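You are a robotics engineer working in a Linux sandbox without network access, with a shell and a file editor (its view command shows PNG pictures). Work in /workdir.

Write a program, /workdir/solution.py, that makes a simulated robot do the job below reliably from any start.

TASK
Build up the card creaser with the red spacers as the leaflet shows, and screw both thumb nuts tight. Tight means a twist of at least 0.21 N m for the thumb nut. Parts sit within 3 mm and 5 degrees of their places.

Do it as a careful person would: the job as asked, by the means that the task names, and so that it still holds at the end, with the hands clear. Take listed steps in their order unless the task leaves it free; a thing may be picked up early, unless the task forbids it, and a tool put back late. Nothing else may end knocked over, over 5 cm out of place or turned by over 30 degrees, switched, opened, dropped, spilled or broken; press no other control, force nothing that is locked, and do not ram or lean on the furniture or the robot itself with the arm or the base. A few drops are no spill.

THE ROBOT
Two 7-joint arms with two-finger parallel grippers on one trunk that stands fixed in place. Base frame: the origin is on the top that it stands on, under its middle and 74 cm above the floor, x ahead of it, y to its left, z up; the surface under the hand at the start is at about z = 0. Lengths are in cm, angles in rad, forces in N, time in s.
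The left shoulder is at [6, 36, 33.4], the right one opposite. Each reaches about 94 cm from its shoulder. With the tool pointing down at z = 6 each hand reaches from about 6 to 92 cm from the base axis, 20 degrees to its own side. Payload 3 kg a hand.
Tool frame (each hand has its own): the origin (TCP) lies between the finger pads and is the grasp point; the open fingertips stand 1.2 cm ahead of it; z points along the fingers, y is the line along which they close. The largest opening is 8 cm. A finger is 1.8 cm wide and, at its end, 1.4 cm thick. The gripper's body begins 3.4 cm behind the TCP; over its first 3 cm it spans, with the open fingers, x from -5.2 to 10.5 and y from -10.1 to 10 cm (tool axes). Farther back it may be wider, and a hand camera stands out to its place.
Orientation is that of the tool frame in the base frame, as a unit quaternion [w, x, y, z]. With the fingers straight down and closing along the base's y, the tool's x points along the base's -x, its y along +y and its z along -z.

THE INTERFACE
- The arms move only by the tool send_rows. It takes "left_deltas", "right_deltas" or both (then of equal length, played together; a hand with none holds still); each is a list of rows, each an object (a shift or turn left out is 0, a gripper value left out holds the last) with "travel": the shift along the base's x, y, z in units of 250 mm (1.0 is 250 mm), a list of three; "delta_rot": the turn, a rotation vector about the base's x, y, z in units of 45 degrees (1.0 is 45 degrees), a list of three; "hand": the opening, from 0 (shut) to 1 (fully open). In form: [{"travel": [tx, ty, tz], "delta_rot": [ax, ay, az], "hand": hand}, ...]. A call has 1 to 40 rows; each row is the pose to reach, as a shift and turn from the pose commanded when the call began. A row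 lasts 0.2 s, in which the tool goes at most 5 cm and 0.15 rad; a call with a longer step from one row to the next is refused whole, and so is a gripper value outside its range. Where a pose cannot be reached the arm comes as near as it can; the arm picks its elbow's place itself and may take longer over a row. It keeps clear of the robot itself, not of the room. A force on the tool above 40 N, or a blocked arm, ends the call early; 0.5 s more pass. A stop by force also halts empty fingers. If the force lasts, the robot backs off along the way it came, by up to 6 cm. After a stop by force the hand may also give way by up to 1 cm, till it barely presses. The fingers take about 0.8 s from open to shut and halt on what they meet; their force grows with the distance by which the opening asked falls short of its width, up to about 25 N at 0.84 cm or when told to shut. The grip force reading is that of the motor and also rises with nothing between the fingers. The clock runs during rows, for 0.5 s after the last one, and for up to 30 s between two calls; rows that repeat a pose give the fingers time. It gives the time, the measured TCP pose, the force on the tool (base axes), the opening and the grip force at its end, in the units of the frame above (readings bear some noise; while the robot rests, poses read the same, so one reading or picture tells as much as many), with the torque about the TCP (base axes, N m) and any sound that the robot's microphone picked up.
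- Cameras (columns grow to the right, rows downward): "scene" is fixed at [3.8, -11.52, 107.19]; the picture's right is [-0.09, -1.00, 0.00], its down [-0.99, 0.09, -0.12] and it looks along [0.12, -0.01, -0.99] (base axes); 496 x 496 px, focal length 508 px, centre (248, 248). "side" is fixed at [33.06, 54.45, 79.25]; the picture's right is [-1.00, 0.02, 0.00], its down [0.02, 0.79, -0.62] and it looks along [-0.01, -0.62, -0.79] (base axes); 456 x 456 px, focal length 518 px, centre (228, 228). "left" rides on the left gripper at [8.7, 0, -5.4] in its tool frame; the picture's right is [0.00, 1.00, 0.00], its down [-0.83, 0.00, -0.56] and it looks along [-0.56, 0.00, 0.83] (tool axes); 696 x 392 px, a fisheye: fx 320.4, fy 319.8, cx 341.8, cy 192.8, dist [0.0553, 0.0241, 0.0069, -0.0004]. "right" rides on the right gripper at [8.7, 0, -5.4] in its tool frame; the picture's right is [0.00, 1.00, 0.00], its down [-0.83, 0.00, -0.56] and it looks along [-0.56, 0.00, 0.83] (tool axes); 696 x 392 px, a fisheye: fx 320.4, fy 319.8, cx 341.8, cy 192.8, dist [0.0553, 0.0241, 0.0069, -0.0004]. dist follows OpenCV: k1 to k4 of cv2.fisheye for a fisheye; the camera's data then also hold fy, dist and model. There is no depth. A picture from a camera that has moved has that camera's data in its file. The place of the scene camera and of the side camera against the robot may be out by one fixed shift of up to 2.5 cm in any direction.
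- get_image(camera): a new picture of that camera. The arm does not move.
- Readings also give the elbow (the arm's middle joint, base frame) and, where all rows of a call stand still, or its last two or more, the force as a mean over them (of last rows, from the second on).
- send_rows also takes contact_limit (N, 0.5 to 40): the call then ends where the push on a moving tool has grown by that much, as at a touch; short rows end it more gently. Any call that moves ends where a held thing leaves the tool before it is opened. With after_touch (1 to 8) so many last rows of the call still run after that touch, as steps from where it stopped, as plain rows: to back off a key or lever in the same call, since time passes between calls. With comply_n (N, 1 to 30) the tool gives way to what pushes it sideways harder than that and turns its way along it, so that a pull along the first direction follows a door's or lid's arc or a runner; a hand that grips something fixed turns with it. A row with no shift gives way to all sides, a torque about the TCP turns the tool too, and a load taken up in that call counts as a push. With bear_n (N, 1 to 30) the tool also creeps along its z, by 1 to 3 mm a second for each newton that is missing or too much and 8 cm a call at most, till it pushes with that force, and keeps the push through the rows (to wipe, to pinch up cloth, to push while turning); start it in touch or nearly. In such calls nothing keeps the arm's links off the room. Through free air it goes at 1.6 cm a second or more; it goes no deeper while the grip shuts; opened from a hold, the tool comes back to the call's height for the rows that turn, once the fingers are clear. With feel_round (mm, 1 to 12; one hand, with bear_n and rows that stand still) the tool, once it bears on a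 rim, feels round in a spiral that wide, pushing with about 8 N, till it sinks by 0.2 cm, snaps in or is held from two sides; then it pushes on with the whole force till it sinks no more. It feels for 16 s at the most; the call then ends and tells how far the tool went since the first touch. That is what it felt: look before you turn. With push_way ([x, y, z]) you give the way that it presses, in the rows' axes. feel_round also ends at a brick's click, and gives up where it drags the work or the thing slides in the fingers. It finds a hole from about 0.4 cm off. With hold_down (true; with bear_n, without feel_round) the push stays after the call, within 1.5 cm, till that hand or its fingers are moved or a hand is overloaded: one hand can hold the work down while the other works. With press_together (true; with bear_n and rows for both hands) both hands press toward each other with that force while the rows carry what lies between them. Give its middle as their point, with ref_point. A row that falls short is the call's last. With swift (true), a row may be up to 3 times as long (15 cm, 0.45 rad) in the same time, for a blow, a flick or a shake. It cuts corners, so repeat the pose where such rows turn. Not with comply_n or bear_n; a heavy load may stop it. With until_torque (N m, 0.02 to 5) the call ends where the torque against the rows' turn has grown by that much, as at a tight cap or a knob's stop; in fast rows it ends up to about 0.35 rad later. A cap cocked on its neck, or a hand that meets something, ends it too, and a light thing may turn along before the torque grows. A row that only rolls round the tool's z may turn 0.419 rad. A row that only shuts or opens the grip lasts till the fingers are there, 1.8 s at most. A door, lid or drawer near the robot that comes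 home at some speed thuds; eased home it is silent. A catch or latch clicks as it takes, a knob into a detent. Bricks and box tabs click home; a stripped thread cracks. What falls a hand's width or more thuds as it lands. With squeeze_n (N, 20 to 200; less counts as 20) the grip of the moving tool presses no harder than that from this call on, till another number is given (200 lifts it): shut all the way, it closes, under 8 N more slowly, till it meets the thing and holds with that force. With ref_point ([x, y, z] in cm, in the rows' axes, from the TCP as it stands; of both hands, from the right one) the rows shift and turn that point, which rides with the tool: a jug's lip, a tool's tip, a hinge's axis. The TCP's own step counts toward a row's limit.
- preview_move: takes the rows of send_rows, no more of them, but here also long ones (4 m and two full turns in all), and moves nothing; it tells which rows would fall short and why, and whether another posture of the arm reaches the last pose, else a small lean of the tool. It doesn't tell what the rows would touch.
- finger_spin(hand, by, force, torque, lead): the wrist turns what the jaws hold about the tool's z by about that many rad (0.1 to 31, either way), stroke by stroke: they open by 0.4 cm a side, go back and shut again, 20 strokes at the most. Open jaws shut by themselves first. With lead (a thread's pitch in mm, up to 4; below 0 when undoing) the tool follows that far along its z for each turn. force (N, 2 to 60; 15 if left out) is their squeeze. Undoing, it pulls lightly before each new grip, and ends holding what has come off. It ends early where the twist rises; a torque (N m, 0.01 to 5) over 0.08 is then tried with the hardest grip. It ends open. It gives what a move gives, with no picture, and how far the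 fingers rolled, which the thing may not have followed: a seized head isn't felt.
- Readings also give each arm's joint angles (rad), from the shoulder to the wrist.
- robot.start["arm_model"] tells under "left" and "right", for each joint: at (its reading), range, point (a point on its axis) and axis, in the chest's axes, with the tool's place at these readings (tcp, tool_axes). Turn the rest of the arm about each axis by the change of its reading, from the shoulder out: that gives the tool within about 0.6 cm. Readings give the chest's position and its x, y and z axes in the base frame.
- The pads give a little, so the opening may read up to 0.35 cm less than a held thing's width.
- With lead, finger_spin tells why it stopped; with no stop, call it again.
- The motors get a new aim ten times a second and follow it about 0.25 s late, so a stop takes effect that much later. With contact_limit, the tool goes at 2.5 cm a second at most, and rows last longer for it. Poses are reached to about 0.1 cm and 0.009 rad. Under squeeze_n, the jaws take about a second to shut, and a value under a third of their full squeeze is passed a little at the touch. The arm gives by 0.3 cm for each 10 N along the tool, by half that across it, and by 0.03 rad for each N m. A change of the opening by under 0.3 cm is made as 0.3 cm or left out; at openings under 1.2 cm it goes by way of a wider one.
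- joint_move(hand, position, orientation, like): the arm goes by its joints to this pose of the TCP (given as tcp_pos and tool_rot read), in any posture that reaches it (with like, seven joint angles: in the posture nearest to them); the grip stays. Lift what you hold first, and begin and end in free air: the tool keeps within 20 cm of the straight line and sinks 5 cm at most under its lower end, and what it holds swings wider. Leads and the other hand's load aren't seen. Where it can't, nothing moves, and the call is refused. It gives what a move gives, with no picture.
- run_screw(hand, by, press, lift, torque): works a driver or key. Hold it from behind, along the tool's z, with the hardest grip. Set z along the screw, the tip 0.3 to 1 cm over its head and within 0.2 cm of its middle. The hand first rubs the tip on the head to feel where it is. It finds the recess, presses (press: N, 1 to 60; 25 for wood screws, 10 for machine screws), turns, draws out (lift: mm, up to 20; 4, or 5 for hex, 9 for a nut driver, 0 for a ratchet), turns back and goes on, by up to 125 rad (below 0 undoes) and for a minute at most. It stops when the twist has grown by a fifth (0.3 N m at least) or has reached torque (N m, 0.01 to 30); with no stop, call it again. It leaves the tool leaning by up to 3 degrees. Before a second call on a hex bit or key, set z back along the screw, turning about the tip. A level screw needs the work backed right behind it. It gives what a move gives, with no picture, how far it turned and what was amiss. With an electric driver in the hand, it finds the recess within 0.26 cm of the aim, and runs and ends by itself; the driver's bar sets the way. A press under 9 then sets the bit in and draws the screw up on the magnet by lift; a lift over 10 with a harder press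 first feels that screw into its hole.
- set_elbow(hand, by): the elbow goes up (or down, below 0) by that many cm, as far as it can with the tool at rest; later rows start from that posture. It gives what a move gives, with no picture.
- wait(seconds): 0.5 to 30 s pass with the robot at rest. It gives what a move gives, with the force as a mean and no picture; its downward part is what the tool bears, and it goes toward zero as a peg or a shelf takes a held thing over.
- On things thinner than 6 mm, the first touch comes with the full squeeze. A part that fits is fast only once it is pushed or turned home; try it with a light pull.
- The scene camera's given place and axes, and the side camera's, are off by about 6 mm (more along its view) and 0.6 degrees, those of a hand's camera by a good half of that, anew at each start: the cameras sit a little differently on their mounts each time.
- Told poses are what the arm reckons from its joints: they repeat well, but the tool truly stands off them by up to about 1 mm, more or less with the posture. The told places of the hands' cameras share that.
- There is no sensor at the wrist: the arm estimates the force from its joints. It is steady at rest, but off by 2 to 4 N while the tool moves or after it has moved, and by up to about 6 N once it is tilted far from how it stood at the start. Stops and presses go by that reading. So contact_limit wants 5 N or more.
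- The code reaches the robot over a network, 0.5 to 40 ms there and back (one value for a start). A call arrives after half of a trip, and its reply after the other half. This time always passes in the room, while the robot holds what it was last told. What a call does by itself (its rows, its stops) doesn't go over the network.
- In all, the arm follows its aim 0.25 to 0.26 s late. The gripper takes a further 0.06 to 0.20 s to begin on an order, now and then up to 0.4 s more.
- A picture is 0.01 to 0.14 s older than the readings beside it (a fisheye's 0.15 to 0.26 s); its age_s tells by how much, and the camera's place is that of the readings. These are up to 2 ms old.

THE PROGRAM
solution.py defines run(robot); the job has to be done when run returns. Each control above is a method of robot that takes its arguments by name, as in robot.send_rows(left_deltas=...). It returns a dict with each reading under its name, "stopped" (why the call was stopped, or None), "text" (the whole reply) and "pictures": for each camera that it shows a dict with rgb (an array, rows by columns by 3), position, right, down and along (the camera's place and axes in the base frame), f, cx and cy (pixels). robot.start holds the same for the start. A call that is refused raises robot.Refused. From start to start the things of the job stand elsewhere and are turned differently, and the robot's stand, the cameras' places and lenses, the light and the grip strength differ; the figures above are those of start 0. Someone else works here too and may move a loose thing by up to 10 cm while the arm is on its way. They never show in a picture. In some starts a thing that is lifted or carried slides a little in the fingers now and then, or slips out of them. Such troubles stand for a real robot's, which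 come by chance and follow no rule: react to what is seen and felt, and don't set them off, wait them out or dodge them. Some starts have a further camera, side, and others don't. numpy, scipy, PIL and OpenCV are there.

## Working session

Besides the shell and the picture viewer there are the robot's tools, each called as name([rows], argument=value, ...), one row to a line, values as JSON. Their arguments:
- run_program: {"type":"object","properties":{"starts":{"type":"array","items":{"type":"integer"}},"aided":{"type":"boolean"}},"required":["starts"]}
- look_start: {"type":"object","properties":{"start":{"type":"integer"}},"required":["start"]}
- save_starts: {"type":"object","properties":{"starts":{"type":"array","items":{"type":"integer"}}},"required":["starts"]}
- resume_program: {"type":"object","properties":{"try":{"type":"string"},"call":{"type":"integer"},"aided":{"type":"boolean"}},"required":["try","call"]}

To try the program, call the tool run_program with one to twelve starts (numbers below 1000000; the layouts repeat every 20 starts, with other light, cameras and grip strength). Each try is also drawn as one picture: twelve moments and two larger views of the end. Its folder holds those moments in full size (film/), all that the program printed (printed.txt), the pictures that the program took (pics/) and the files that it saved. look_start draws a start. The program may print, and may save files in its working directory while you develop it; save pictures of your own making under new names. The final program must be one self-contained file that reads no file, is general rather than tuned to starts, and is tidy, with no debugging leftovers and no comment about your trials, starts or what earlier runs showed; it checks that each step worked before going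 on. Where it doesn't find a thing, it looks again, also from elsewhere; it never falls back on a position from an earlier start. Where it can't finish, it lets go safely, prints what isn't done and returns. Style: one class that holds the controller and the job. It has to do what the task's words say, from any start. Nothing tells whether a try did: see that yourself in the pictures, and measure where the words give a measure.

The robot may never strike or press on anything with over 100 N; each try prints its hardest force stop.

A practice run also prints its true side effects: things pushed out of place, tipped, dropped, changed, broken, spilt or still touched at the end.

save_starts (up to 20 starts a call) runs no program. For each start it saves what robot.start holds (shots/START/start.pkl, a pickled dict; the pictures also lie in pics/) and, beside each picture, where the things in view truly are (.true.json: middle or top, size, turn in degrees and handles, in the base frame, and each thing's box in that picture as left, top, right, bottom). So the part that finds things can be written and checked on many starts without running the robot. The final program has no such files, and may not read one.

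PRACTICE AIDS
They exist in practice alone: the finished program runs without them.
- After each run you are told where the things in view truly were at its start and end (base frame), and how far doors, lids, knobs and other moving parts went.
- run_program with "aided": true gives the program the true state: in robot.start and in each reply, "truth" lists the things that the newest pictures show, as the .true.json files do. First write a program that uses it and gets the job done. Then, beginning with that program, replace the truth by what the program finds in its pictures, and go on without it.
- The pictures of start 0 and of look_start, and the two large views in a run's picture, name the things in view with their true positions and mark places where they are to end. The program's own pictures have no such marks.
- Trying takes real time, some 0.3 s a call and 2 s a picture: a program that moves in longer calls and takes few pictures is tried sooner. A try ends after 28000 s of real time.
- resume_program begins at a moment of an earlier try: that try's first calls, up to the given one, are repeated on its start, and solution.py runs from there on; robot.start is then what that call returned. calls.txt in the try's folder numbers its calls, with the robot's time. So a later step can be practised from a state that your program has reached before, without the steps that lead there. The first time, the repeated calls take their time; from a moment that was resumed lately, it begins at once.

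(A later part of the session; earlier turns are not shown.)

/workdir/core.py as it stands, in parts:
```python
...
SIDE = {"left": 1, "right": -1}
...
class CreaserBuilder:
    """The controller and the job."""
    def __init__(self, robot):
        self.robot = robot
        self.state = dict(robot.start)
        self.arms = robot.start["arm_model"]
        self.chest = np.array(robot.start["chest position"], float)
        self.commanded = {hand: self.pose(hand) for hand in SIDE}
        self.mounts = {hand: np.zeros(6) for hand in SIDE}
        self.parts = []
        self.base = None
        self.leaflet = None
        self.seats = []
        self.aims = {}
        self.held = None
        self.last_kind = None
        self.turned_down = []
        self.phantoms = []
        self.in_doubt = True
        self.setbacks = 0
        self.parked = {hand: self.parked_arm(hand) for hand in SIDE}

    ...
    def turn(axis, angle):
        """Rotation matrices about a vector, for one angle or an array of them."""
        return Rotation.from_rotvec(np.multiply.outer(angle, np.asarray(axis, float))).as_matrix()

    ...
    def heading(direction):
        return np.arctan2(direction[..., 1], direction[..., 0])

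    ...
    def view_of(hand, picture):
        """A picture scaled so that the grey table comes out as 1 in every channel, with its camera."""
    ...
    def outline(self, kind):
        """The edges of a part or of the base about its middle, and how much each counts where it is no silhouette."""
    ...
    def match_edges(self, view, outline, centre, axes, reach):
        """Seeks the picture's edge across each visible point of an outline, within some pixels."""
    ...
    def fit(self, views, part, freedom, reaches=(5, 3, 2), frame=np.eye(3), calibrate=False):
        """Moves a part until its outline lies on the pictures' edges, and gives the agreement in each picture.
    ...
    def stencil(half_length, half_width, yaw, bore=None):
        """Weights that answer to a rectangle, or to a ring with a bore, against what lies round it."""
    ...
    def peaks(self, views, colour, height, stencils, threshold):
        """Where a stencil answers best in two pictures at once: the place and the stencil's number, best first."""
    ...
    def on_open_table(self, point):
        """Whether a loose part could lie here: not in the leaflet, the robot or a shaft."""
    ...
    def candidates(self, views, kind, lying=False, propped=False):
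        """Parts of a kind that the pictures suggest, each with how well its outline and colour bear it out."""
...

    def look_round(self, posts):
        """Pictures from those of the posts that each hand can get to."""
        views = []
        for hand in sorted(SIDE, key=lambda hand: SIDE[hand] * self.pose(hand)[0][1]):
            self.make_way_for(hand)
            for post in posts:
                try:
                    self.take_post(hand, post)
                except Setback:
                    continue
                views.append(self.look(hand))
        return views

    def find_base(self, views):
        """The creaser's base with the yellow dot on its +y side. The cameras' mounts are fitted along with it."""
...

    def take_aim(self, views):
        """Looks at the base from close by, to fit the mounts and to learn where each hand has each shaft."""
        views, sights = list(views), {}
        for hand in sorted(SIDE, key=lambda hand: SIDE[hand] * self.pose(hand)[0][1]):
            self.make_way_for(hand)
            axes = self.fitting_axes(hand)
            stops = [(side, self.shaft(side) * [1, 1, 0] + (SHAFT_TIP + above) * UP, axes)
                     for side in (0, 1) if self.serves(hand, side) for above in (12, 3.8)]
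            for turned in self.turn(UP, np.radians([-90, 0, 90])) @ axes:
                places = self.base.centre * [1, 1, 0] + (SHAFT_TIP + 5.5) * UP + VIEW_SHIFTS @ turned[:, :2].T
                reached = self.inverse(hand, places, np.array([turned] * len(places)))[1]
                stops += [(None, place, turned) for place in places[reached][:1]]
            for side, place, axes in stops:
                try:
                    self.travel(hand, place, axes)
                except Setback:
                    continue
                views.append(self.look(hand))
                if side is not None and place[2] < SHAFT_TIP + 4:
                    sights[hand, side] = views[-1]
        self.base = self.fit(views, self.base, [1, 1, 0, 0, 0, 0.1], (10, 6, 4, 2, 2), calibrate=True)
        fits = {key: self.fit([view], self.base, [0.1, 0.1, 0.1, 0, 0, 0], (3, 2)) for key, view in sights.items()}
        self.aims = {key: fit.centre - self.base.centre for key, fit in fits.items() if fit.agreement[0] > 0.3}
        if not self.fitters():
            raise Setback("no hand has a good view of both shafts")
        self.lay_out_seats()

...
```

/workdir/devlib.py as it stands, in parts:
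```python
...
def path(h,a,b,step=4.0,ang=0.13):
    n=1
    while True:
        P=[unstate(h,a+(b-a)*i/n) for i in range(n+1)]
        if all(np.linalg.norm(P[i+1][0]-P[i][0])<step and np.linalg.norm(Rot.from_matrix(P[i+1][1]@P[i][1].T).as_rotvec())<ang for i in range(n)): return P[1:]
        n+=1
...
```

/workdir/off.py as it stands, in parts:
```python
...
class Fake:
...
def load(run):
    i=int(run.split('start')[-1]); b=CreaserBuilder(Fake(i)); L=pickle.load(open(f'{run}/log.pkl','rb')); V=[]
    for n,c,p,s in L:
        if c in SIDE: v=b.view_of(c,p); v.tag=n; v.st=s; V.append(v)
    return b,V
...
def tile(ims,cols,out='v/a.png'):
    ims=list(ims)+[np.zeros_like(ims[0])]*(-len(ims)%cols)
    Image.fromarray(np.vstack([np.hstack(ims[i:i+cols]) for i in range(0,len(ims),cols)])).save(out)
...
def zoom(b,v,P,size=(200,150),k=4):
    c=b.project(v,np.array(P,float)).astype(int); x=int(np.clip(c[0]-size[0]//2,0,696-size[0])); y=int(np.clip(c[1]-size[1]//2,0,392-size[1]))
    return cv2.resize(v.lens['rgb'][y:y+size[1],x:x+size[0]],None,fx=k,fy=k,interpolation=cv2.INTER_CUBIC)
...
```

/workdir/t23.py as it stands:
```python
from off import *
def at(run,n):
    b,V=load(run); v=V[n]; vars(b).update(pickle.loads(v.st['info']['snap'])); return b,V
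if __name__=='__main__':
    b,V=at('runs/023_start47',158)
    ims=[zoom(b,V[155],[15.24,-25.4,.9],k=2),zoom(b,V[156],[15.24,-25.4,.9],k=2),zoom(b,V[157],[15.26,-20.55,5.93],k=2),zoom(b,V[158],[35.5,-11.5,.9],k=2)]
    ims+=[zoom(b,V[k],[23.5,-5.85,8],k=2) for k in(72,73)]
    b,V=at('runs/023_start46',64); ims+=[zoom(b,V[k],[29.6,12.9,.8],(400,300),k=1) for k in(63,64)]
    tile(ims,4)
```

View /workdir/v/a.png

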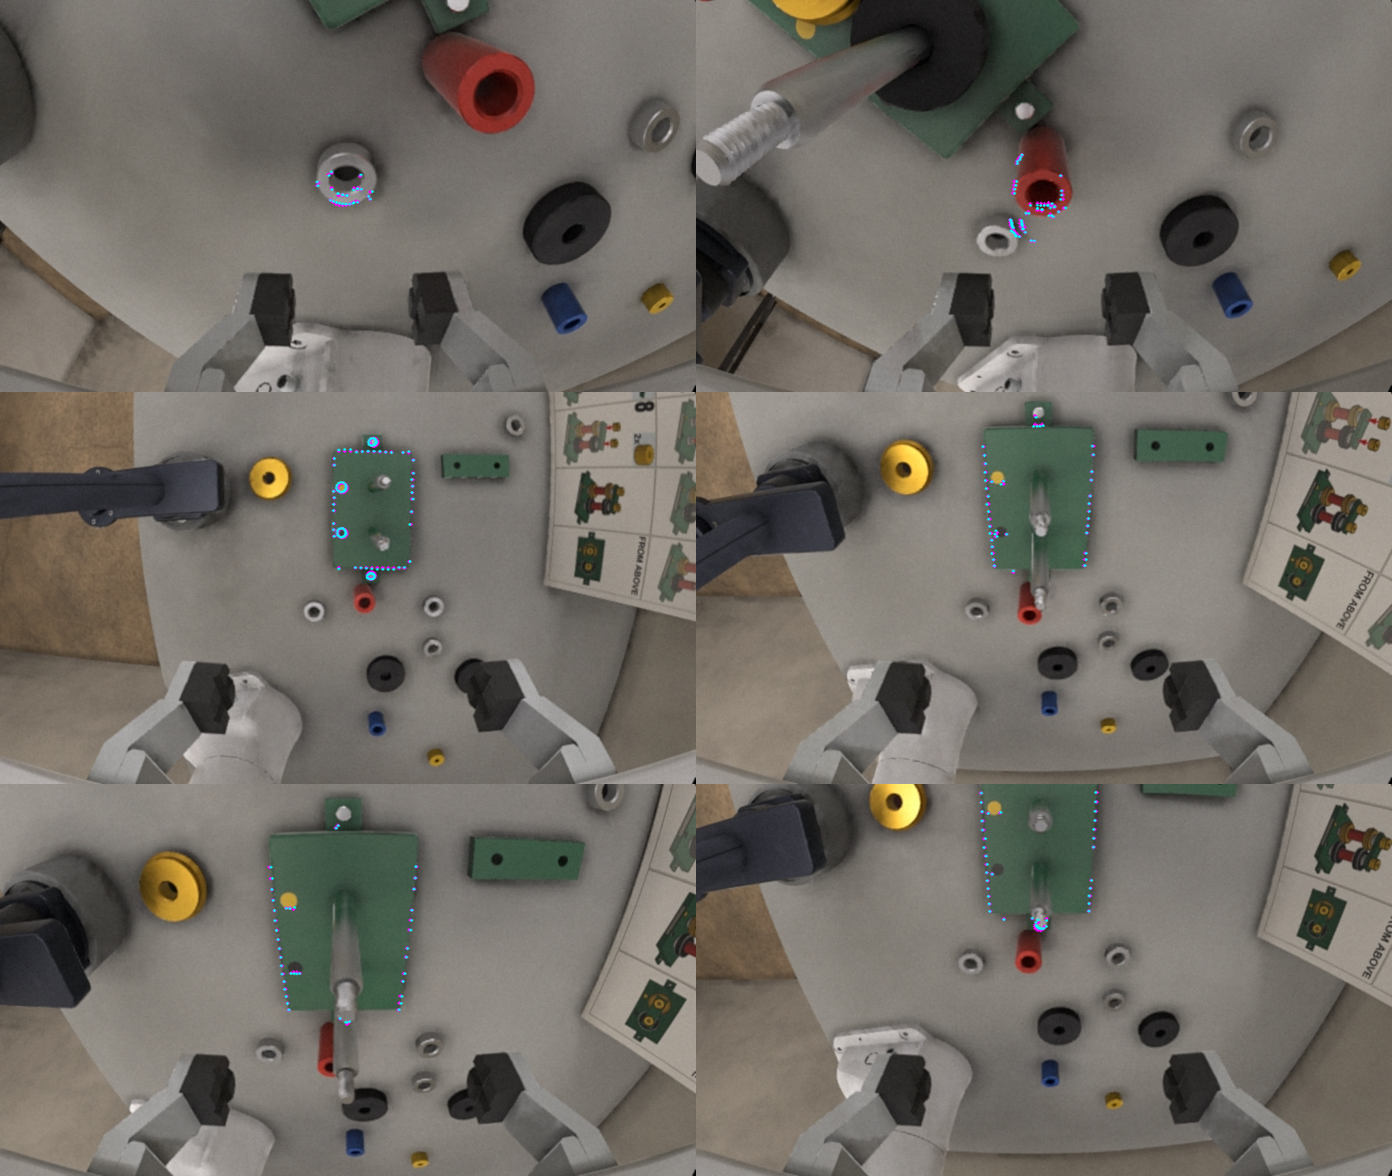

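```bash
cd /workdir; cat > mkcal.py <<'E'
from off import *
import os
os.makedirs('cal',exist_ok=True); seen=set()
for run in sorted(glob.glob('runs/0[23]*_start*'),reverse=True):
    i=int(run.split('start')[-1])
    if i in seen or not os.path.exists(run+'/log.pkl'): continue
    L=pickle.load(open(f'{run}/log.pkl','rb')); L=[x for x in L if x[1] in SIDE]
    tags=[x[0] for x in L]
    if 'take_aim' not in tags[:12] or tags[0]!='look_round': continue
    n=tags.index('take_aim')
    while n<len(tags) and tags[n]=='take_aim': n+=1
    if n>=len(L): continue
    inf=L[n][3]['info']; seen.add(i)
    pickle.dump((run,[(t,c,p) for t,c,p,s in L[:n]],inf['mounts'],inf['base'],inf['aims']),open(f'cal/{i}.pkl','wb'))
    b=CreaserBuilder(Fake(i)); b.mounts=inf['mounts']; out=''
    for h in SIDE:
        A=[b.match_edges(b.view_of(c,p),b.outline('base'),inf['base'].centre,inf['base'].axes,2).agreement for t,c,p,s in L[:n] if c==h and t=='take_aim']
        out+=f" | {(b.mounts[h][:3]*10).round(1)} {(b.mounts[h][3:]*1000).round()} n{len(A)} {np.mean(A):.2f}"
    print(i,out.replace('  ',' ').replace('. ',' ').replace('[ ','['))
E
OMP_NUM_THREADS=1 python mkcal.py 2>&1 | sed 's/  */ /g'
```

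```text
99 | [1 -1.4 4.3] [-8 -1 6.] n5 0.65 | [3 0.2 -2 ] [-4 3 -5.] n7 0.67
98 | [-3.9 -0.8 3.4] [1 -4 -8.] n7 0.66 | [1.1 0.5 -1.2] [-1 4 8.] n3 0.63
97 | [1.2 -0.5 -1.5] [-10 4 7.] n7 0.64 | [-1.6 2.5 1.7] [-3 -5 9.] n7 0.66
95 | [3.8 1.9 -4.5] [0 4 -5.] n7 0.68 | [-0.7 1 3 ] [-3 2 0.] n7 0.66
94 | [-0.6 -0.2 -0.9] [-1 3 2.] n7 0.69 | [1.3 -3.4 0.9] [-3 -6 1.] n3 0.75
93 | [-2.1 0.3 -2.9] [-7 3 8.] n5 0.67 | [0.7 -2 -3.9] [1 6 -1.] n7 0.68
91 | [1.5 1.2 -5.7] [6 -3 -5.] n7 0.60 | [2.2 0.5 -3 ] [-0 11 -0.] n7 0.63
90 | [-1 -2.7 -0.4] [-1 -1 -0.] n5 0.69 | [-2.3 0.1 -1.2] [-9 0 -2.] n7 0.72
87 | [1.8 2.8 -0.9] [-10 -2 0.] n7 0.70 | [0.7 0 -1.1] [-5 -3 2.] n7 0.65
86 | [-0.5 -16.7 -3.9] [-63 -2 -5.] n7 0.26 | [-0.8 -1.5 -1.2] [-4 4 -0.] n7 0.61
82 | [-1 2.4 -4.1] [-4 1 -0.] n7 0.68 | [-2.1 -1.3 2.4] [-1 5 -2.] n7 0.66
80 | [-2.4 -1.5 -8.8] [5 3 -10.] n7 0.65 | [4.5 -2.7 0.4] [1 4 4.] n7 0.69
79 | [2.8 1.7 11.8] [-4 -1 1.] n5 0.59 | [1.9 0.3 4.5] [2 4 1.] n7 0.70
78 | [-0.4 -0.2 -5.4] [-5 0 -4.] n7 0.68 | [-3.5 -0.4 -3.1] [-3 -1 7.] n3 0.73
77 | [6 -0.8 -3.4] [-3 -3 -7.] n7 0.69 | [-0.9 -3.6 -6.4] [-2 -4 2.] n7 0.66
75 | [0.6 -2.1 -4 ] [-7 -4 0.] n7 0.64 | [0.6 -3 1 ] [3 6 -2.] n7 0.62
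71 | [-2.2 -0.5 -5.7] [-0 7 5.] n7 0.69 | [-0.3 -1.8 2.6] [1 -2 5.] n7 0.62
70 | [1 -1.5 -0.5] [-1 -4 -3.] n5 0.66 | [-0.8 -0.4 3.1] [-2 9 0.] n7 0.63
67 | [0.3 2.7 -3.1] [-1 -0 -1.] n7 0.71 | [0.4 -0.1 4.2] [-5 3 -0.] n7 0.68
60 | [1.1 2.1 2.3] [-0 7 2.] n7 0.62 | [1.4 2.4 0.5] [-6 -2 0.] n7 0.64
9 | [2 6.6 2.1] [-2 -1 -4.] n7 0.68 | [-4.6 0 -4.1] [-6 -1 3.] n7 0.68
8 | [2.7 0.6 -6.6] [-5 -1 3.] n7 0.68 | [3.6 -3.4 2.2] [-2 4 -0.] n3 0.71
5 | [-4.1 -0.4 -1.7] [2 1 1.] n7 0.69 | [-0.3 -3.3 5.2] [-3 5 4.] n7 0.65
1 | [-2.2 -2.4 -4.6] [2 -2 2.] n5 0.56 | [-2.7 1.9 -3.6] [2 -1 1.] n7 0.55
3 | [2.7 -2.6 3.4] [1 -1 2.] n5 0.63 | [-0.4 -1.1 1.9] [-1 2 -3.] n7 0.67
16 | [-0.9 0.2 -1.4] [1 3 -7.] n7 0.65 | [1.7 -1 4.3] [-2 -3 -1.] n7 0.68
55 | [4.7 2.2 -3.1] [3 -3 -0.] n7 0.64 | [1.8 -0.1 -0.8] [-2 9 -4.] n7 0.68
53 | [1 -1.1 4.7] [-2 -5 3.] n5 0.59 | [-0.4 -5.8 1.5] [0 4 -3.] n7 0.69
51 | [-0.3 -1.4 0.8] [-7 3 4.] n7 0.70 | [-0.2 -0.5 1.1] [1 5 -5.] n7 0.68
48 | [-2.2 5.6 -2.4] [-3 2 3.] n7 0.69 | [2.5 0.8 -6.1] [-5 -1 11.] n3 0.71
47 | [-3.8 2.2 0.2] [-1 6 -0.] n7 0.72 | [-0.6 -0.6 4.4] [-4 4 -5.] n7 0.67
46 | [2.3 1.8 -1.1] [5 3 2.] n7 0.67 | [1.5 -1.8 -4.6] [-3 2 1.] n7 0.68
42 | [-5.7 -0.5 2.2] [-2 -5 -6.] n7 0.66 | [0.3 -2.3 8 ] [-4 7 -6.] n7 0.62
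40 | [-1.2 -1.5 -3.3] [-9 -6 -1.] n7 0.70 | [0.4 -0.5 4 ] [-0 2 -1.] n7 0.63
12 | [2.5 0.4 -7.1] [-2 -5 9.] n6 0.68 | [0 1 -0.6] [3 2 4.] n6 0.70
```

```bash
cd /workdir; cat > t36.py <<'E'
from off import *
import sys
def loadcal(i,cls=CreaserBuilder):
    run,P,mounts,base,aims=pickle.load(open(f'cal/{i}.pkl','rb')); b=cls(Fake(i)); V=[]
    for t,c,p in P: v=b.view_of(c,p); v.tag=t; V.append(v)
    return b,V,mounts,base
def show(b,base,V): return ' | '.join(f"{(b.mounts[h][:3]*10).round(1)} {(b.mounts[h][3:]*1000).round()} {np.mean([a for a,v in zip(base.agreement,V) if v.hand==h]):.2f}" for h in SIDE)+f' {base.centre} {np.degrees(b.heading(base.axes[:,0])):.2f}'
if __name__=='__main__':
    b,V,_,_=loadcal(86); far=[v for v in V if v.tag=='look_round']
    base=b.find_base(far); print(show(b,base,far))
    for R in [(10,),(10,6),(10,6,4),(10,6,4,2,2),(6,4,2,2),(14,10,6,4,2,2)]:
        f=b.fit(V,base,[1,1,0,0,0,.1],R,calibrate=True); print(R,show(b,f,V))
E
OMP_NUM_THREADS=1 python t36.py | sed 's/  */ /g'
```

```text
[2.2 1.4 1.3] [-17. -8. 5.] 0.65 | [ 0.7 -5.6 -2.7] [-13. 0. 2.] 0.82 [23.56 -3.09 0.7 ] -0.34
(10,) [ -0.9 -13.8 -2.5] [-52. -3. 6.] 0.35 | [-0.8 -1.4 -0.9] [-3. 3. 1.] 0.67 [23.56 -3.07 0.7 ] -0.22
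(10, 6) [ -1.1 -15.7 -3.3] [-60. -1. -2.] 0.40 | [-0.8 -1.5 -1.3] [-4. 4. -1.] 0.66 [23.54 -3.07 0.7 ] 0.02
(10, 6, 4) [ -1. -16. -4.] [-61. -1. -4.] 0.41 | [-0.7 -1.5 -1.3] [-4. 4. -1.] 0.66 [23.54 -3.06 0.7 ] 0.03
(10, 6, 4, 2, 2) [ -0.5 -16.7 -3.9] [-63. -2. -5.] 0.40 | [-0.8 -1.5 -1.2] [-4. 4. -0.] 0.67 [23.55 -3.07 0.7 ] -0.01
(6, 4, 2, 2) [-2.1 -5.3 -1.9] [-12. 1. 4.] 0.29 | [-0.8 -1.5 -1.2] [-3. 4. 0.] 0.67 [23.56 -3.07 0.7 ] -0.08
(14, 10, 6, 4, 2, 2) [-3.1 5.8 2.8] [-7. 4. -1.] 0.72 | [-0.5 -1.5 -1.4] [-4. 4. -1.] 0.65 [23.52 -3.05 0.7 ] 0.06
```

```bash
cd /workdir; cat > t37.py <<'E'
from t36 import *
import os
ids=sorted(int(f[:-4]) for f in os.listdir('cal'))[int(sys.argv[1])::2]
SEQ={'10':(10,6,4,2,2),'16':(16,10,6,4,2,2),'24':(24,16,10,6,4,2,2),'16x':(16,16,10,6,4,2,2)}
rng=np.random.default_rng(int(sys.argv[1])); res={k:[] for k in SEQ}; nb=0
for i in ids:
  for rep in range(2):
    b,V,mounts,base0=loadcal(i)
    if i==86: mounts['left']=np.array([-.31,.58,.28,-.007,.004,-.001])
    E={h:rng.normal(size=6)*np.r_[[.6]*3,[.009]*3] for h in SIDE}; b.mounts=mounts
    for v in V:
        o,a=b.eye(v); a=a@b.turn(E[v.hand][3:],-1.); v.origin,v.axes=o-a@E[v.hand][:3],a
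    b.mounts={h:np.zeros(6) for h in SIDE}
    base=b.find_base([v for v in V if v.tag=='look_round'])
    if base is None: print(i,'no base',[(E[h]*np.r_[[10]*3,[1000]*3]).round() for h in SIDE]); nb+=1; continue
    out=''
    for k,R in SEQ.items():
        f=b.fit(V,base,[1,1,0,0,0,.1],R,calibrate=True); ok=max(np.abs(b.mounts[h]-E[h])[:3].max() for h in SIDE)<.15; res[k].append(ok); out+=f' {k}:{int(ok)}/{f.agreement.mean():.2f}'
    if not all(r[-1] for k,r in res.items() if k!='10'): print(i,out,[(E[h]*np.r_[[10]*3,[1000]*3]).round() for h in SIDE])
print({k:f'{sum(r)}/{len(r)}' for k,r in res.items()},'any',np.any(list(res.values()),0).sum(),'nobase',nb)
E
export OMP_NUM_THREADS=1; (timeout 560 python t37.py 0 > o1.txt 2>&1 & timeout 560 python t37.py 1 > o2.txt 2>&1; wait); cat o1.txt o2.txt | sed 's/  */ /g; s/array//g'
```

```text
1 10:0/0.49 16:0/0.57 24:1/0.63 16x:1/0.63 [([-14., -1., -7., -7., -5., -3.]), ([ 2., 6., -1., 12., -6., 3.])]
9 10:0/0.51 16:0/0.59 24:1/0.73 16x:1/0.73 [([-3., -7., 10., -4., 3., -2.]), ([ 10., 8., 4., -20., 0., 6.])]
71 10:0/0.48 16:0/0.56 24:1/0.71 16x:1/0.71 [([ -3., -6., -4., -13., 11., 14.]), ([ -8., -7., -11., -9., -28., -10.])]
77 10:0/0.43 16:0/0.57 24:1/0.71 16x:1/0.71 [([ 8., -2., 5., -4., 16., 2.]), ([ -2., 15., -2., -11., 2., -0.])]
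94 10:0/0.38 16:0/0.56 24:1/0.73 16x:1/0.73 [([-8., 12., 6., -3., -7., -9.]), ([ 1., -4., -5., 7., 3., -4.])]
{'10': '11/36', '16': '31/36', '24': '36/36', '16x': '36/36'} any 36 nobase 0
8 10:0/0.47 16:0/0.51 24:1/0.74 16x:1/0.74 [([-16., -11., -1., -4., 2., 2.]), ([13., -7., -2., 18., 6., 6.])]
48 no base [([ 9., -9., -15., 6., 23., -9.]), ([-8., 4., -5., -5., -3., 5.])]
48 10:0/0.57 16:0/0.64 24:1/0.71 16x:1/0.71 [([-2., 2., -1., -8., -3., -9.]), ([ 0., -7., -7., 13., -0., -0.])]
70 no base [([ 6., -16., 0., -15., 10., 2.]), ([ 3., -6., 11., 18., -10., 3.])]
{'10': '18/32', '16': '30/32', '24': '32/32', '16x': '32/32'} any 32 nobase 2
```

```bash
cd /workdir; grep -v "  fit \|SEAT\|  ON " runs/034_start93/trace.txt | awk -F'[][ ]' '$2>600' | cut -c1-260 | sed 's/{.*} missing/miss/; s/(the readings.*//' | head -50
```

```text
[603 t952 r800]   held [-0.38 -0.01  0.76] open 5.53
[612 t965 r809]     send_rows STOP stopped in row 18 (left hand): the force on the tool changed by as muc [39.54 16.91  1.84] [0.2, 0.1, -0.4]  open 5.51
[616 t968 r812]     seek set_down 135 [39.46 16.88  0.8 ] d [0.72 0.3  0.  ] rot [ 0. -0. -0.] [0.77] 0.77
[616 t968 r812]   SETDOWN [39.46 16.88  0.8 ] up 1.0
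[616 t968 r812] PICK wheel [39.46 16.88  0.8 ] right [30.  0.] gap 2.9 guard inf up 1.0
[624 t981 r818]     seek take 136 [39.47 16.78  0.8 ] d [ 0.07 -0.97  0.  ] rot [0. 0. 0.] [0.85] 0.85
[631 t989 r824]   held [ 0.02 -0.04  0.6 ] open 5.53
[647 t1014 r841] PICK roller [ 42.06 -11.91   0.8 ] left [270.   0.] gap 2.4 guard inf up 1.0
[655 t1024 r846]     seek take 142 [ 42.09 -11.85   0.8 ] d [0.36 0.63 0.  ] rot [0. 0. 0.] [0.78] 0.78
[662 t1032 r852]   held [ 0.02 -0.01  0.57] open 5.4
[677 t1056 r867] PICK collar [ 41.54 -21.15   0.6 ] right [60.  0.] gap 3.7 guard inf up 1.0
[684 t1065 r872]     seek take 148 [ 41.58 -21.13   0.6 ] d [0.44 0.16 0.  ] rot [0. 0. 0.] [0.91] 0.91
[691 t1073 r877]   held [-0.01 -0.03  0.75] open 2.68
[707 t1095 r894] >>> Setback: no hand gets at a collar.
[729 t1129 r929] SURVEY [23.53  6.91  0.7 ] miss set() nut42.6,-0.6/0.97 bri29.5,-11.2/0.96 sho25.0,-25.1/0.95 nut12.7,-3.4/0.97 sho25.1,38.8/0.92 col~7.2,-27.1/0.72
[732 t1149 r936] >>> Setback: no hand gets at a collar.
[775 t1229 r1019] SURVEY [23.53  6.91  0.7 ] miss set() nut42.6,-0.6/1.00 sho25.0,-25.1/0.98 nut12.7,-3.4/0.97 bri29.5,-11.3/0.98 sho25.1,38.9/0.95 col~7.6,-26.7/0.67
[776 t1229 r1028] >>> Setback: no hand gets at a collar.
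[820 t1344 r1117] SURVEY [23.53  6.91  0.7 ] miss set() nut12.7,-3.4/0.99 nut42.6,-0.7/0.98 bri29.5,-11.3/1.00 sho25.0,-25.1/0.97 sho25.1,38.9/0.92 col~7.2,-27.4/0.66
[821 t1344 r1127] >>> Setback: no hand gets at a collar.
[865 t1457 r1225] SURVEY [23.53  6.91  0.7 ] miss set() bri29.5,-11.3/1.00 nut12.7,-3.4/1.00 nut42.6,-0.6/0.98 sho25.0,-25.1/0.97 sho25.1,38.9/0.92 col~7.3,-27.0/0.66
[866 t1457 r1237] >>> Setback: no hand gets at a collar.
[910 t1571 r1336] SURVEY [23.53  6.91  0.7 ] miss set() nut12.7,-3.4/0.98 nut42.6,-0.7/0.98 sho25.0,-25.1/0.98 bri29.5,-11.3/0.96 sho25.1,38.9/0.93 col~67.4,50.2/0.69
[912 t1605 r1351] PICK collar [67.41 50.24  1.09] left [174.  12.] gap 1.4 guard inf up 0.54
[915 t1612 r1355]     joint_move STOP stopped (left hand): the force on the tool passed its limit at 40 N (t [63.02 50.16 30.07] [-1.0, 1.5, 1.2]  open 3.78
[915 t1612 r1355] >>> Setback: the left arm was stopped on its way: stopped (left hand): the force on the tool passed its limit at 40 N 
[915 t1612 r1355] PICK collar [67.41 50.24  1.09] left [174.  12.] gap 1.4 guard inf up 0.54
[917 t1614 r1356]     joint_move STOP stopped (left hand): the force on the tool passed its limit at 48 N (t [63.74 51.36 29.47] [-0.3, 0.6, -0.6]  open 3.78
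[917 t1614 r1356] >>> Setback: the left arm was stopped on its way: stopped (left hand): the force on the tool passed its limit at 48 N 
[917 t1614 r1357] PICK collar [67.41 50.24  1.09] left [174.  12.] gap 1.4 guard inf up 0.54
[919 t1616 r1358]     joint_move STOP stopped (left hand): the force on the tool passed its limit at 40 N (t [63.74 51.6  28.84] [0.3, 0.1, 0.9]  open 3.78
[919 t1616 r1358] >>> Setback: the left arm was stopped on its way: stopped (left hand): the force on the tool passed its limit at 40 N 
[919 t1616 r1358] PICK collar [67.41 50.24  1.09] left [174.  12.] gap 1.4 guard inf up 0.54
[921 t1618 r1359]     joint_move STOP stopped (left hand): the force on the tool passed its limit at 40 N (t [63.76 51.64 28.53] [-2.2, 1.1, 1.5]  open 3.78
[921 t1618 r1359] >>> Setback: the left arm was stopped on its way: stopped (left hand): the force on the tool passed its limit at 40 N 
[921 t1618 r1359] PICK collar [67.41 50.24  1.09] left [174.  12.] gap 1.4 guard inf up 0.54
[923 t1620 r1360]     joint_move STOP stopped (left hand): the force on the tool passed its limit at 40 N (t [63.79 51.7  28.15] [0.7, 1.6, 1.5]  open 3.78
[923 t1620 r1360] >>> Setback: the left arm was stopped on its way: stopped (left hand): the force on the tool passed its limit at 40 N 
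[923 t1620 r1361] PICK collar [67.41 50.24  1.09] left [174.  12.] gap 1.4 guard inf up 0.54
[925 t1622 r1362]     joint_move STOP stopped (left hand): the force on the tool passed its limit at 40 N (t [63.85 51.78 28.01] [1.0, 1.1, 1.9]  open 3.78
[925 t1622 r1362] >>> Setback: the left arm was stopped on its way: stopped (left hand): the force on the tool passed its limit at 40 N 
[925 t1622 r1362] PICK collar [67.41 50.24  1.09] left [174.  12.] gap 1.4 guard inf up 0.54
[927 t1624 r1364]     joint_move STOP stopped (left hand): the force on the tool passed its limit at 40 N (t [63.87 51.79 27.84] [0.1, -0.1, 1.5]  open 3.78
[927 t1624 r1364] >>> Setback: the left arm was stopped on its way: stopped (left hand): the force on the tool passed its limit at 40 N 
[929 t1630 r1367] >>> Not done: collar, bridge, nut, nut
```

```bash
cd /workdir; grep  "SURVEY\|Setback\|PICK collar\|SETDOWN\|STOP" runs/034_start93/trace.txt | awk -F'[][ ]' '$2<710' | cut -c1-400 | sed 's/SURVEY.*} missing/SURVEY/; s/(the readings.*//; s/\(nut\|sho\|whe\|rol\|bri\|spa\)[-0-9.,]*\/[0-9.]* \?//g; s/stopped in row.*as muc//' | head -40; cat > t38.py <<'E'
from t23 import *
b,V=load('runs/034_start93')
idx=[i for i,v in enumerate(V) if v.tag=='look_round']; print(idx)
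k=[i for i in idx if i>148][:18]; b,V=at('runs/034_start93',k[-1])
tile([zoom(b,V[i],[35,-5.4,1.4],(70,60),4) for i in k],6)
E
python t38.py
```

```text
[61 t77 r72] SURVEY set() col27.0,26.6/0.92 col12.1,12.4/0.89 col17.3,-30.0/0.86 col8.2,-15.3/0.8
[83 t110 r102]   SETDOWN [ 29.51 -11.05   0.5 ] up 1.0
[84 t110 r126] PICK collar [12.1  12.41  0.6 ] right [30. 12.] gap 1.7 guard 2.8 up 1.0
[93 t129 r135] >>> Setback: the collar is no longer where it was.
[117 t164 r173] SURVEY set() col27.0,26.6/0.94 col~12.1,6.8/0.98 col17.3,-30.0/0.87 col8.2,-15.
[120 t185 r187] PICK collar [  8.17 -15.31   0.6 ] left [210. -10.] gap 1.3 guard 1.5 up 1.0
[139 t211 r204] >>> Setback: the collar slipped out of the fingers.
[184 t295 r300] SURVEY set() col27.0,26.6/0.95 col12.3,6.7/0.92 col17.3,-30.0/0.88 col~6.1,27.6
[188 t328 r328] PICK collar [26.97 26.58  0.6 ] right [ 30. -10.] gap 1.3 guard 1.3 up 1.0
[210 t363 r346]   SETDOWN [27.58 24.89  0.6 ] up 1.0
[210 t363 r346] PICK collar [27.58 24.89  0.6 ] right [105.   0.] gap 0.3 guard 5.5 up 1.0
[236 t397 r376] PICK collar [12.25  6.72  0.6 ] right [ 7. 16.] gap 0.5 guard 0.6 up 1.0
[261 t431 r400]   SETDOWN [13.62 16.92  0.6 ] up 1.0
[261 t431 r400] PICK collar [13.62 16.92  0.6 ] right [120.   0.] gap 0.7 guard 4.6 up 1.0
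[276 t450 r415] >>> Setback: the collar slipped out of the fingers.
[300 t484 r461] SURVEY set() col13.8,16.8/0.89 col17.3,-30.0/0.88 col~5.5,27.5/0.68
[301 t484 r470] PICK collar [13.77 16.82  0.6 ] right [120.   0.] gap 0.8 guard 4.7 up 1.0
[413 t659 r576]   SETDOWN [35.56 -3.09  2.4 ] up 1.0
[460 t724 r618] >>> Setback: the spacer slipped out of the fingers.
[506 t799 r700] SURVEY set() col17.3,-30.0/0.91 col~7.0,-25.7/0.70
[510 t834 r712] PICK collar [ 17.32 -30.02   0.6 ] right [60. 48.] gap 0.4 guard 0.5 up 1.0
[534 t862 r732]   SETDOWN [ 41.54 -21.15   0.6 ] up 1.0
[558 t893 r758]   SETDOWN [27.55 22.85  2.4 ] up 1.0
[612 t965 r809]     send_rows STOP  [39.54 16.91  1.84] [0.2, 0.1, -0.4]  open 5.51
[616 t968 r812]   SETDOWN [39.46 16.88  0.8 ] up 1.0
[677 t1056 r867] PICK collar [ 41.54 -21.15   0.6 ] right [60.  0.] gap 3.7 guard inf up 1.0
[707 t1095 r894] >>> Setback: no hand gets at a collar.
[0, 1, 2, 3, 4, 5, 24, 25, 26, 27, 28, 29, 34, 35, 36, 37, 38, 39, 40, 41, 42, 43, 44, 45, 65, 66, 67, 68, 69, 70, 103, 104, 105, 106, 107, 108, 109, 110, 111, 112, 113, 114, 154, 155, 156, 157, 158, 159, 160, 161, 162, 163, 164, 165, 166, 167, 168, 169, 170, 171, 172, 173, 174, 175, 176, 177, 178, 179, 180, 181, 182, 183, 184, 185, 186, 187, 188, 189, 190, 191, 192, 193, 194, 195, 196, 197, 198, 199, 200, 201, 202, 203, 204, 205, 206, 207]
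```

View /workdir/v/a.png

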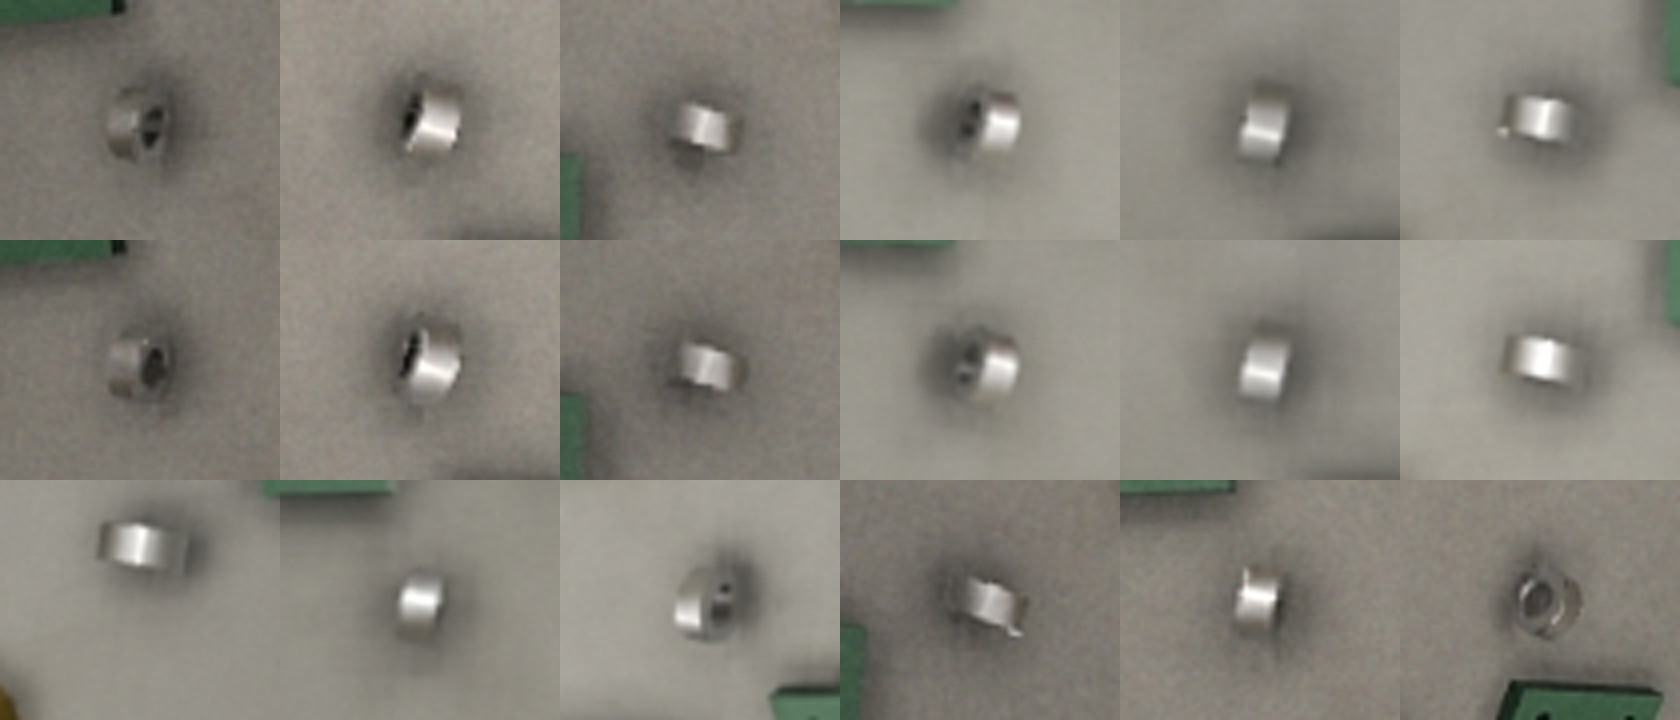

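View /workdir/runs/034_start93/film.png

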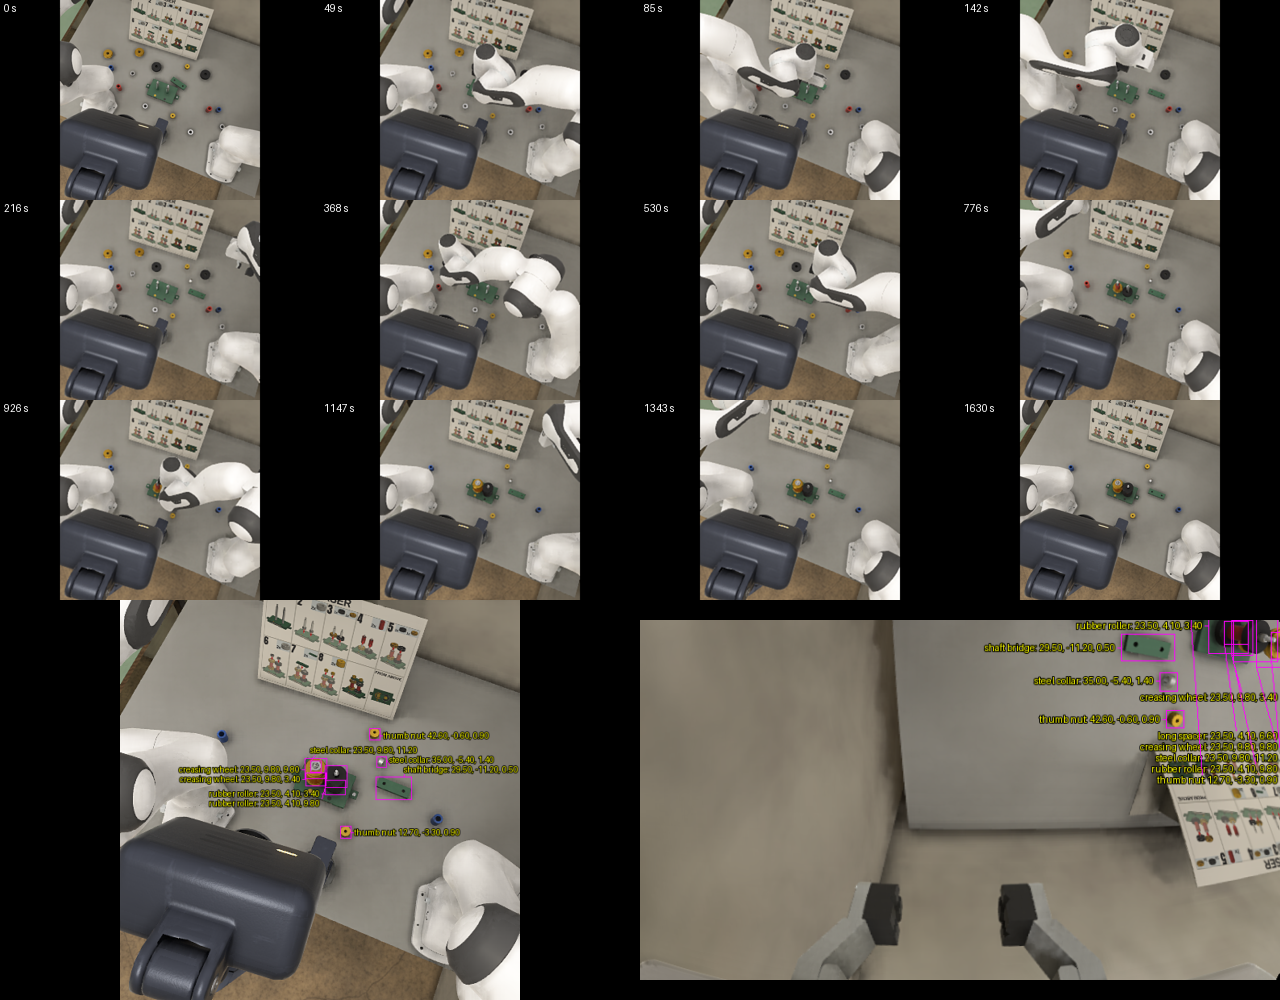

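```bash
cd /workdir; cat > t38.py <<'E'
from t23 import *
b,V=at('runs/034_start93',170); P=np.array([35,-5.4,1.4])
for idx in (range(154,160),range(160,172)):
    W=[V[i] for i in idx]
    st=[b.stencil(.75,1.4,y) for y in np.arange(12)*np.pi/12]
    pk=b.peaks(W,'steel',2.1,st,.12); pk=[p for p in pk if b.on_open_table(np.r_[p[0],1.4])]
    print(len(pk),[(n,p[0],p[1]) for n,p in enumerate(pk) if np.linalg.norm(p[0]-P[:2])<2],np.array([p[0] for p in pk[:22]]).round().astype(int).tolist())
    for ly,pr in product((0,1),(0,1)):
        C=b.candidates(W,'collar',ly,pr); C.sort(key=lambda c:-c.rank)
        print(ly,pr,[f"{c.centre.round(1)} {c.merit:.2f}/{c.rank:.2f}" for n,c in enumerate(C) if n<2 or np.linalg.norm(c.centre-P)<2])
    for yaw in np.radians([76,166]):
        f=b.fit(W,Record(kind='collar',centre=P,axes=b.turn(UP,yaw)@b.turn([0,1,0],np.pi/2)),[.3,.3,0,0,0,.2],(3.5,3,2)); print(f.centre,f.agreement)
E
OMP_NUM_THREADS=1 python t38.py | sed 's/  */ /g'; ls surv | wc -l; cat t31.py mksurv.py
```

```text
107 [(19, array([34.4, -5.4]), np.int64(5))] [[7, -27], [57, -3], [21, 14], [20, 7], [22, 12], [21, -3], [20, 3], [-5, -4], [68, 45], [23, 13], [-6, 4], [19, 14], [59, -9], [7, 27], [26, 13], [62, -9], [62, 48], [57, 47], [41, -27], [34, -5], [27, 38], [55, -11]]
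0 0 ['[20.4 14.2 2. ] 0.41/0.35', '[23.4 -0.7 0.6] 0.33/0.30']
0 1 ['[23.4 -0.8 0.6] 0.56/0.44', '[22.1 15. 1.7] 0.50/0.41']
1 0 ['[ 7.2 -27. 1.4] 0.60/0.48', '[ 6.6 27.4 1.4] 0.55/0.43']
1 1 ['[ 7.2 -27.1 0.4] 0.72/0.53', '[19.9 3.4 0.9] 0.53/0.43']
[35.04 -5.45 1.4 ] [0.72 0.78 0.78 0.63 0.72 0.57]
[35. -5.54 1.4 ] [0.45 0.21 0.36 0.61 0.24 0.23]
191 [(38, array([34.4, -5.6]), np.int64(5))] [[68, 48], [20, 5], [58, -3], [68, 45], [21, 14], [7, -27], [22, -3], [27, 5], [22, 13], [63, 49], [64, 52], [-5, -4], [64, 54], [23, 13], [21, 9], [55, 45], [-3, -49], [68, 40], [60, -17], [18, 9], [-6, 4], [7, 27]]
0 0 ['[20.2 12.3 2. ] 0.48/0.44', '[20.4 14.2 2. ] 0.48/0.43']
0 1 ['[67.4 48.8 0.7] 0.63/0.54', '[20.6 11.9 3.5] 0.59/0.50']
1 0 ['[ 7.3 -26.9 1.4] 0.47/0.45', '[21.6 12.8 2.8] 0.49/0.43']
1 1 ['[ 7.6 -26.7 1.2] 0.67/0.59', '[67.3 50.2 1.2] 0.71/0.58']
[35.06 -5.45 1.4 ] [0.82 0.75 0.79 0.64 0.71 0.6 0.75 0.55 0.52 0.7 0.83 0.64]
[35.11 -5.36 1.4 ] [0.4 0.41 0.38 0.57 0.27 0.17 0.45 0.24 0.21 0.44 0.36 0.45]
45
from off import *
R=sorted(pickle.load(open('o0.pkl','rb'))+pickle.load(open('o1.pkl','rb')),key=lambda r:r[:2])
D=[];F=[]
for n,k,pool,dt in R:
    b,V,T=surv(n)
    for t in T:
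        if t['kind']!=k: continue
        N=[q for q in pool if np.linalg.norm(q.centre-t['c'])<1]
        A=[q.rank for q in N if not q.how[1]]; B=[q for q in N if q.how[1]]
        if A and B and t['tl']<3 and abs(t['c'][2]-b.floor(t['c'])-KINDS[k].height/2)<.15: q=max(B,key=lambda q:q.rank); D.append((round(float(q.rank-max(A)),2),round(tiltof(q)),k))
    for q in pool:
        if q.merit>.6 and min(np.linalg.norm(q.centre-t['c']) for t in T if t['kind']==k)>3: F.append((round(float(q.rank),2),n,k,q.how,q.centre.round().tolist()))
print(sorted(D)[::-1][:14],len(D)); print(*sorted(F)[::-1][:12],sep='\n')
from off import *
import sys
# distinct surveys with truth -> surv/N.pkl
import os; os.makedirs('surv',exist_ok=True); n=len(glob.glob('surv/*.pkl'))
for run in sys.argv[1:]:
    L=pickle.load(open(run+'/log.pkl','rb')); last=None
    for k,(tag,cam,p,st) in enumerate(L):
        if tag=='look_round' and (k+1==len(L) or L[k+1][0]!='look_round'):
            j=k
            while j>=0 and L[j][0]=='look_round': j-=1
            if j<0: continue
            T={}
            for x in L[j+1:j+13]:
                for t in x[3].get('truth',[]):
                    if not any(u['name']==t['name'] and np.allclose(u['centre'],t['centre'],atol=.5) for u in T.values()): T[len(T)]=t
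            snap=pickle.loads(L[j+1][3]['info']['snap'])
            if not snap['seats']: continue
            T=[t for t in T.values() if t['name'] in NAME and not(abs(t['centre'][0]-23.5)<.4 and abs(abs(t['centre'][1]-snap['base'].centre[1])-2.85)<.4)]
            key=sorted((t['name'],*np.round(t['centre']).tolist()) for t in T)
            if key!=last: pickle.dump((run,[(x[1],x[2]) for x in L[j+1:min(k+1,j+13)]],snap,T),open(f'surv/{n}.pkl','wb')); n+=1
            last=key
print(n)
```

```bash
cd /workdir; cat > t39.py <<'E'
from off import *
import os
G=np.stack(np.meshgrid(np.arange(90,-20,-.6),np.arange(85,-85,-.6),indexing='ij'),-1); G=np.dstack([G,np.zeros(G.shape[:2])])
ims=[]
for i in range(20):
    p=Fake(i).start['pictures']['scene']; L=(G-p['position'])@np.transpose([p['right'],p['down'],p['along']])
    px=(L[...,:2]/L[...,2:]*p['f']+[p['cx'],p['cy']]).astype(np.float32); im=cv2.remap(p['rgb'],px,None,cv2.INTER_LINEAR)
    cv2.rectangle(im,(int(25/.6),int(22/.6)),(int(145/.6),int(96/.6)),(255,0,0),1); cv2.putText(im,str(i),(2,14),0,.5,(255,255,0)); ims.append(im)
tile(ims,5)
E
python t39.py
```

```text
(no output)
```

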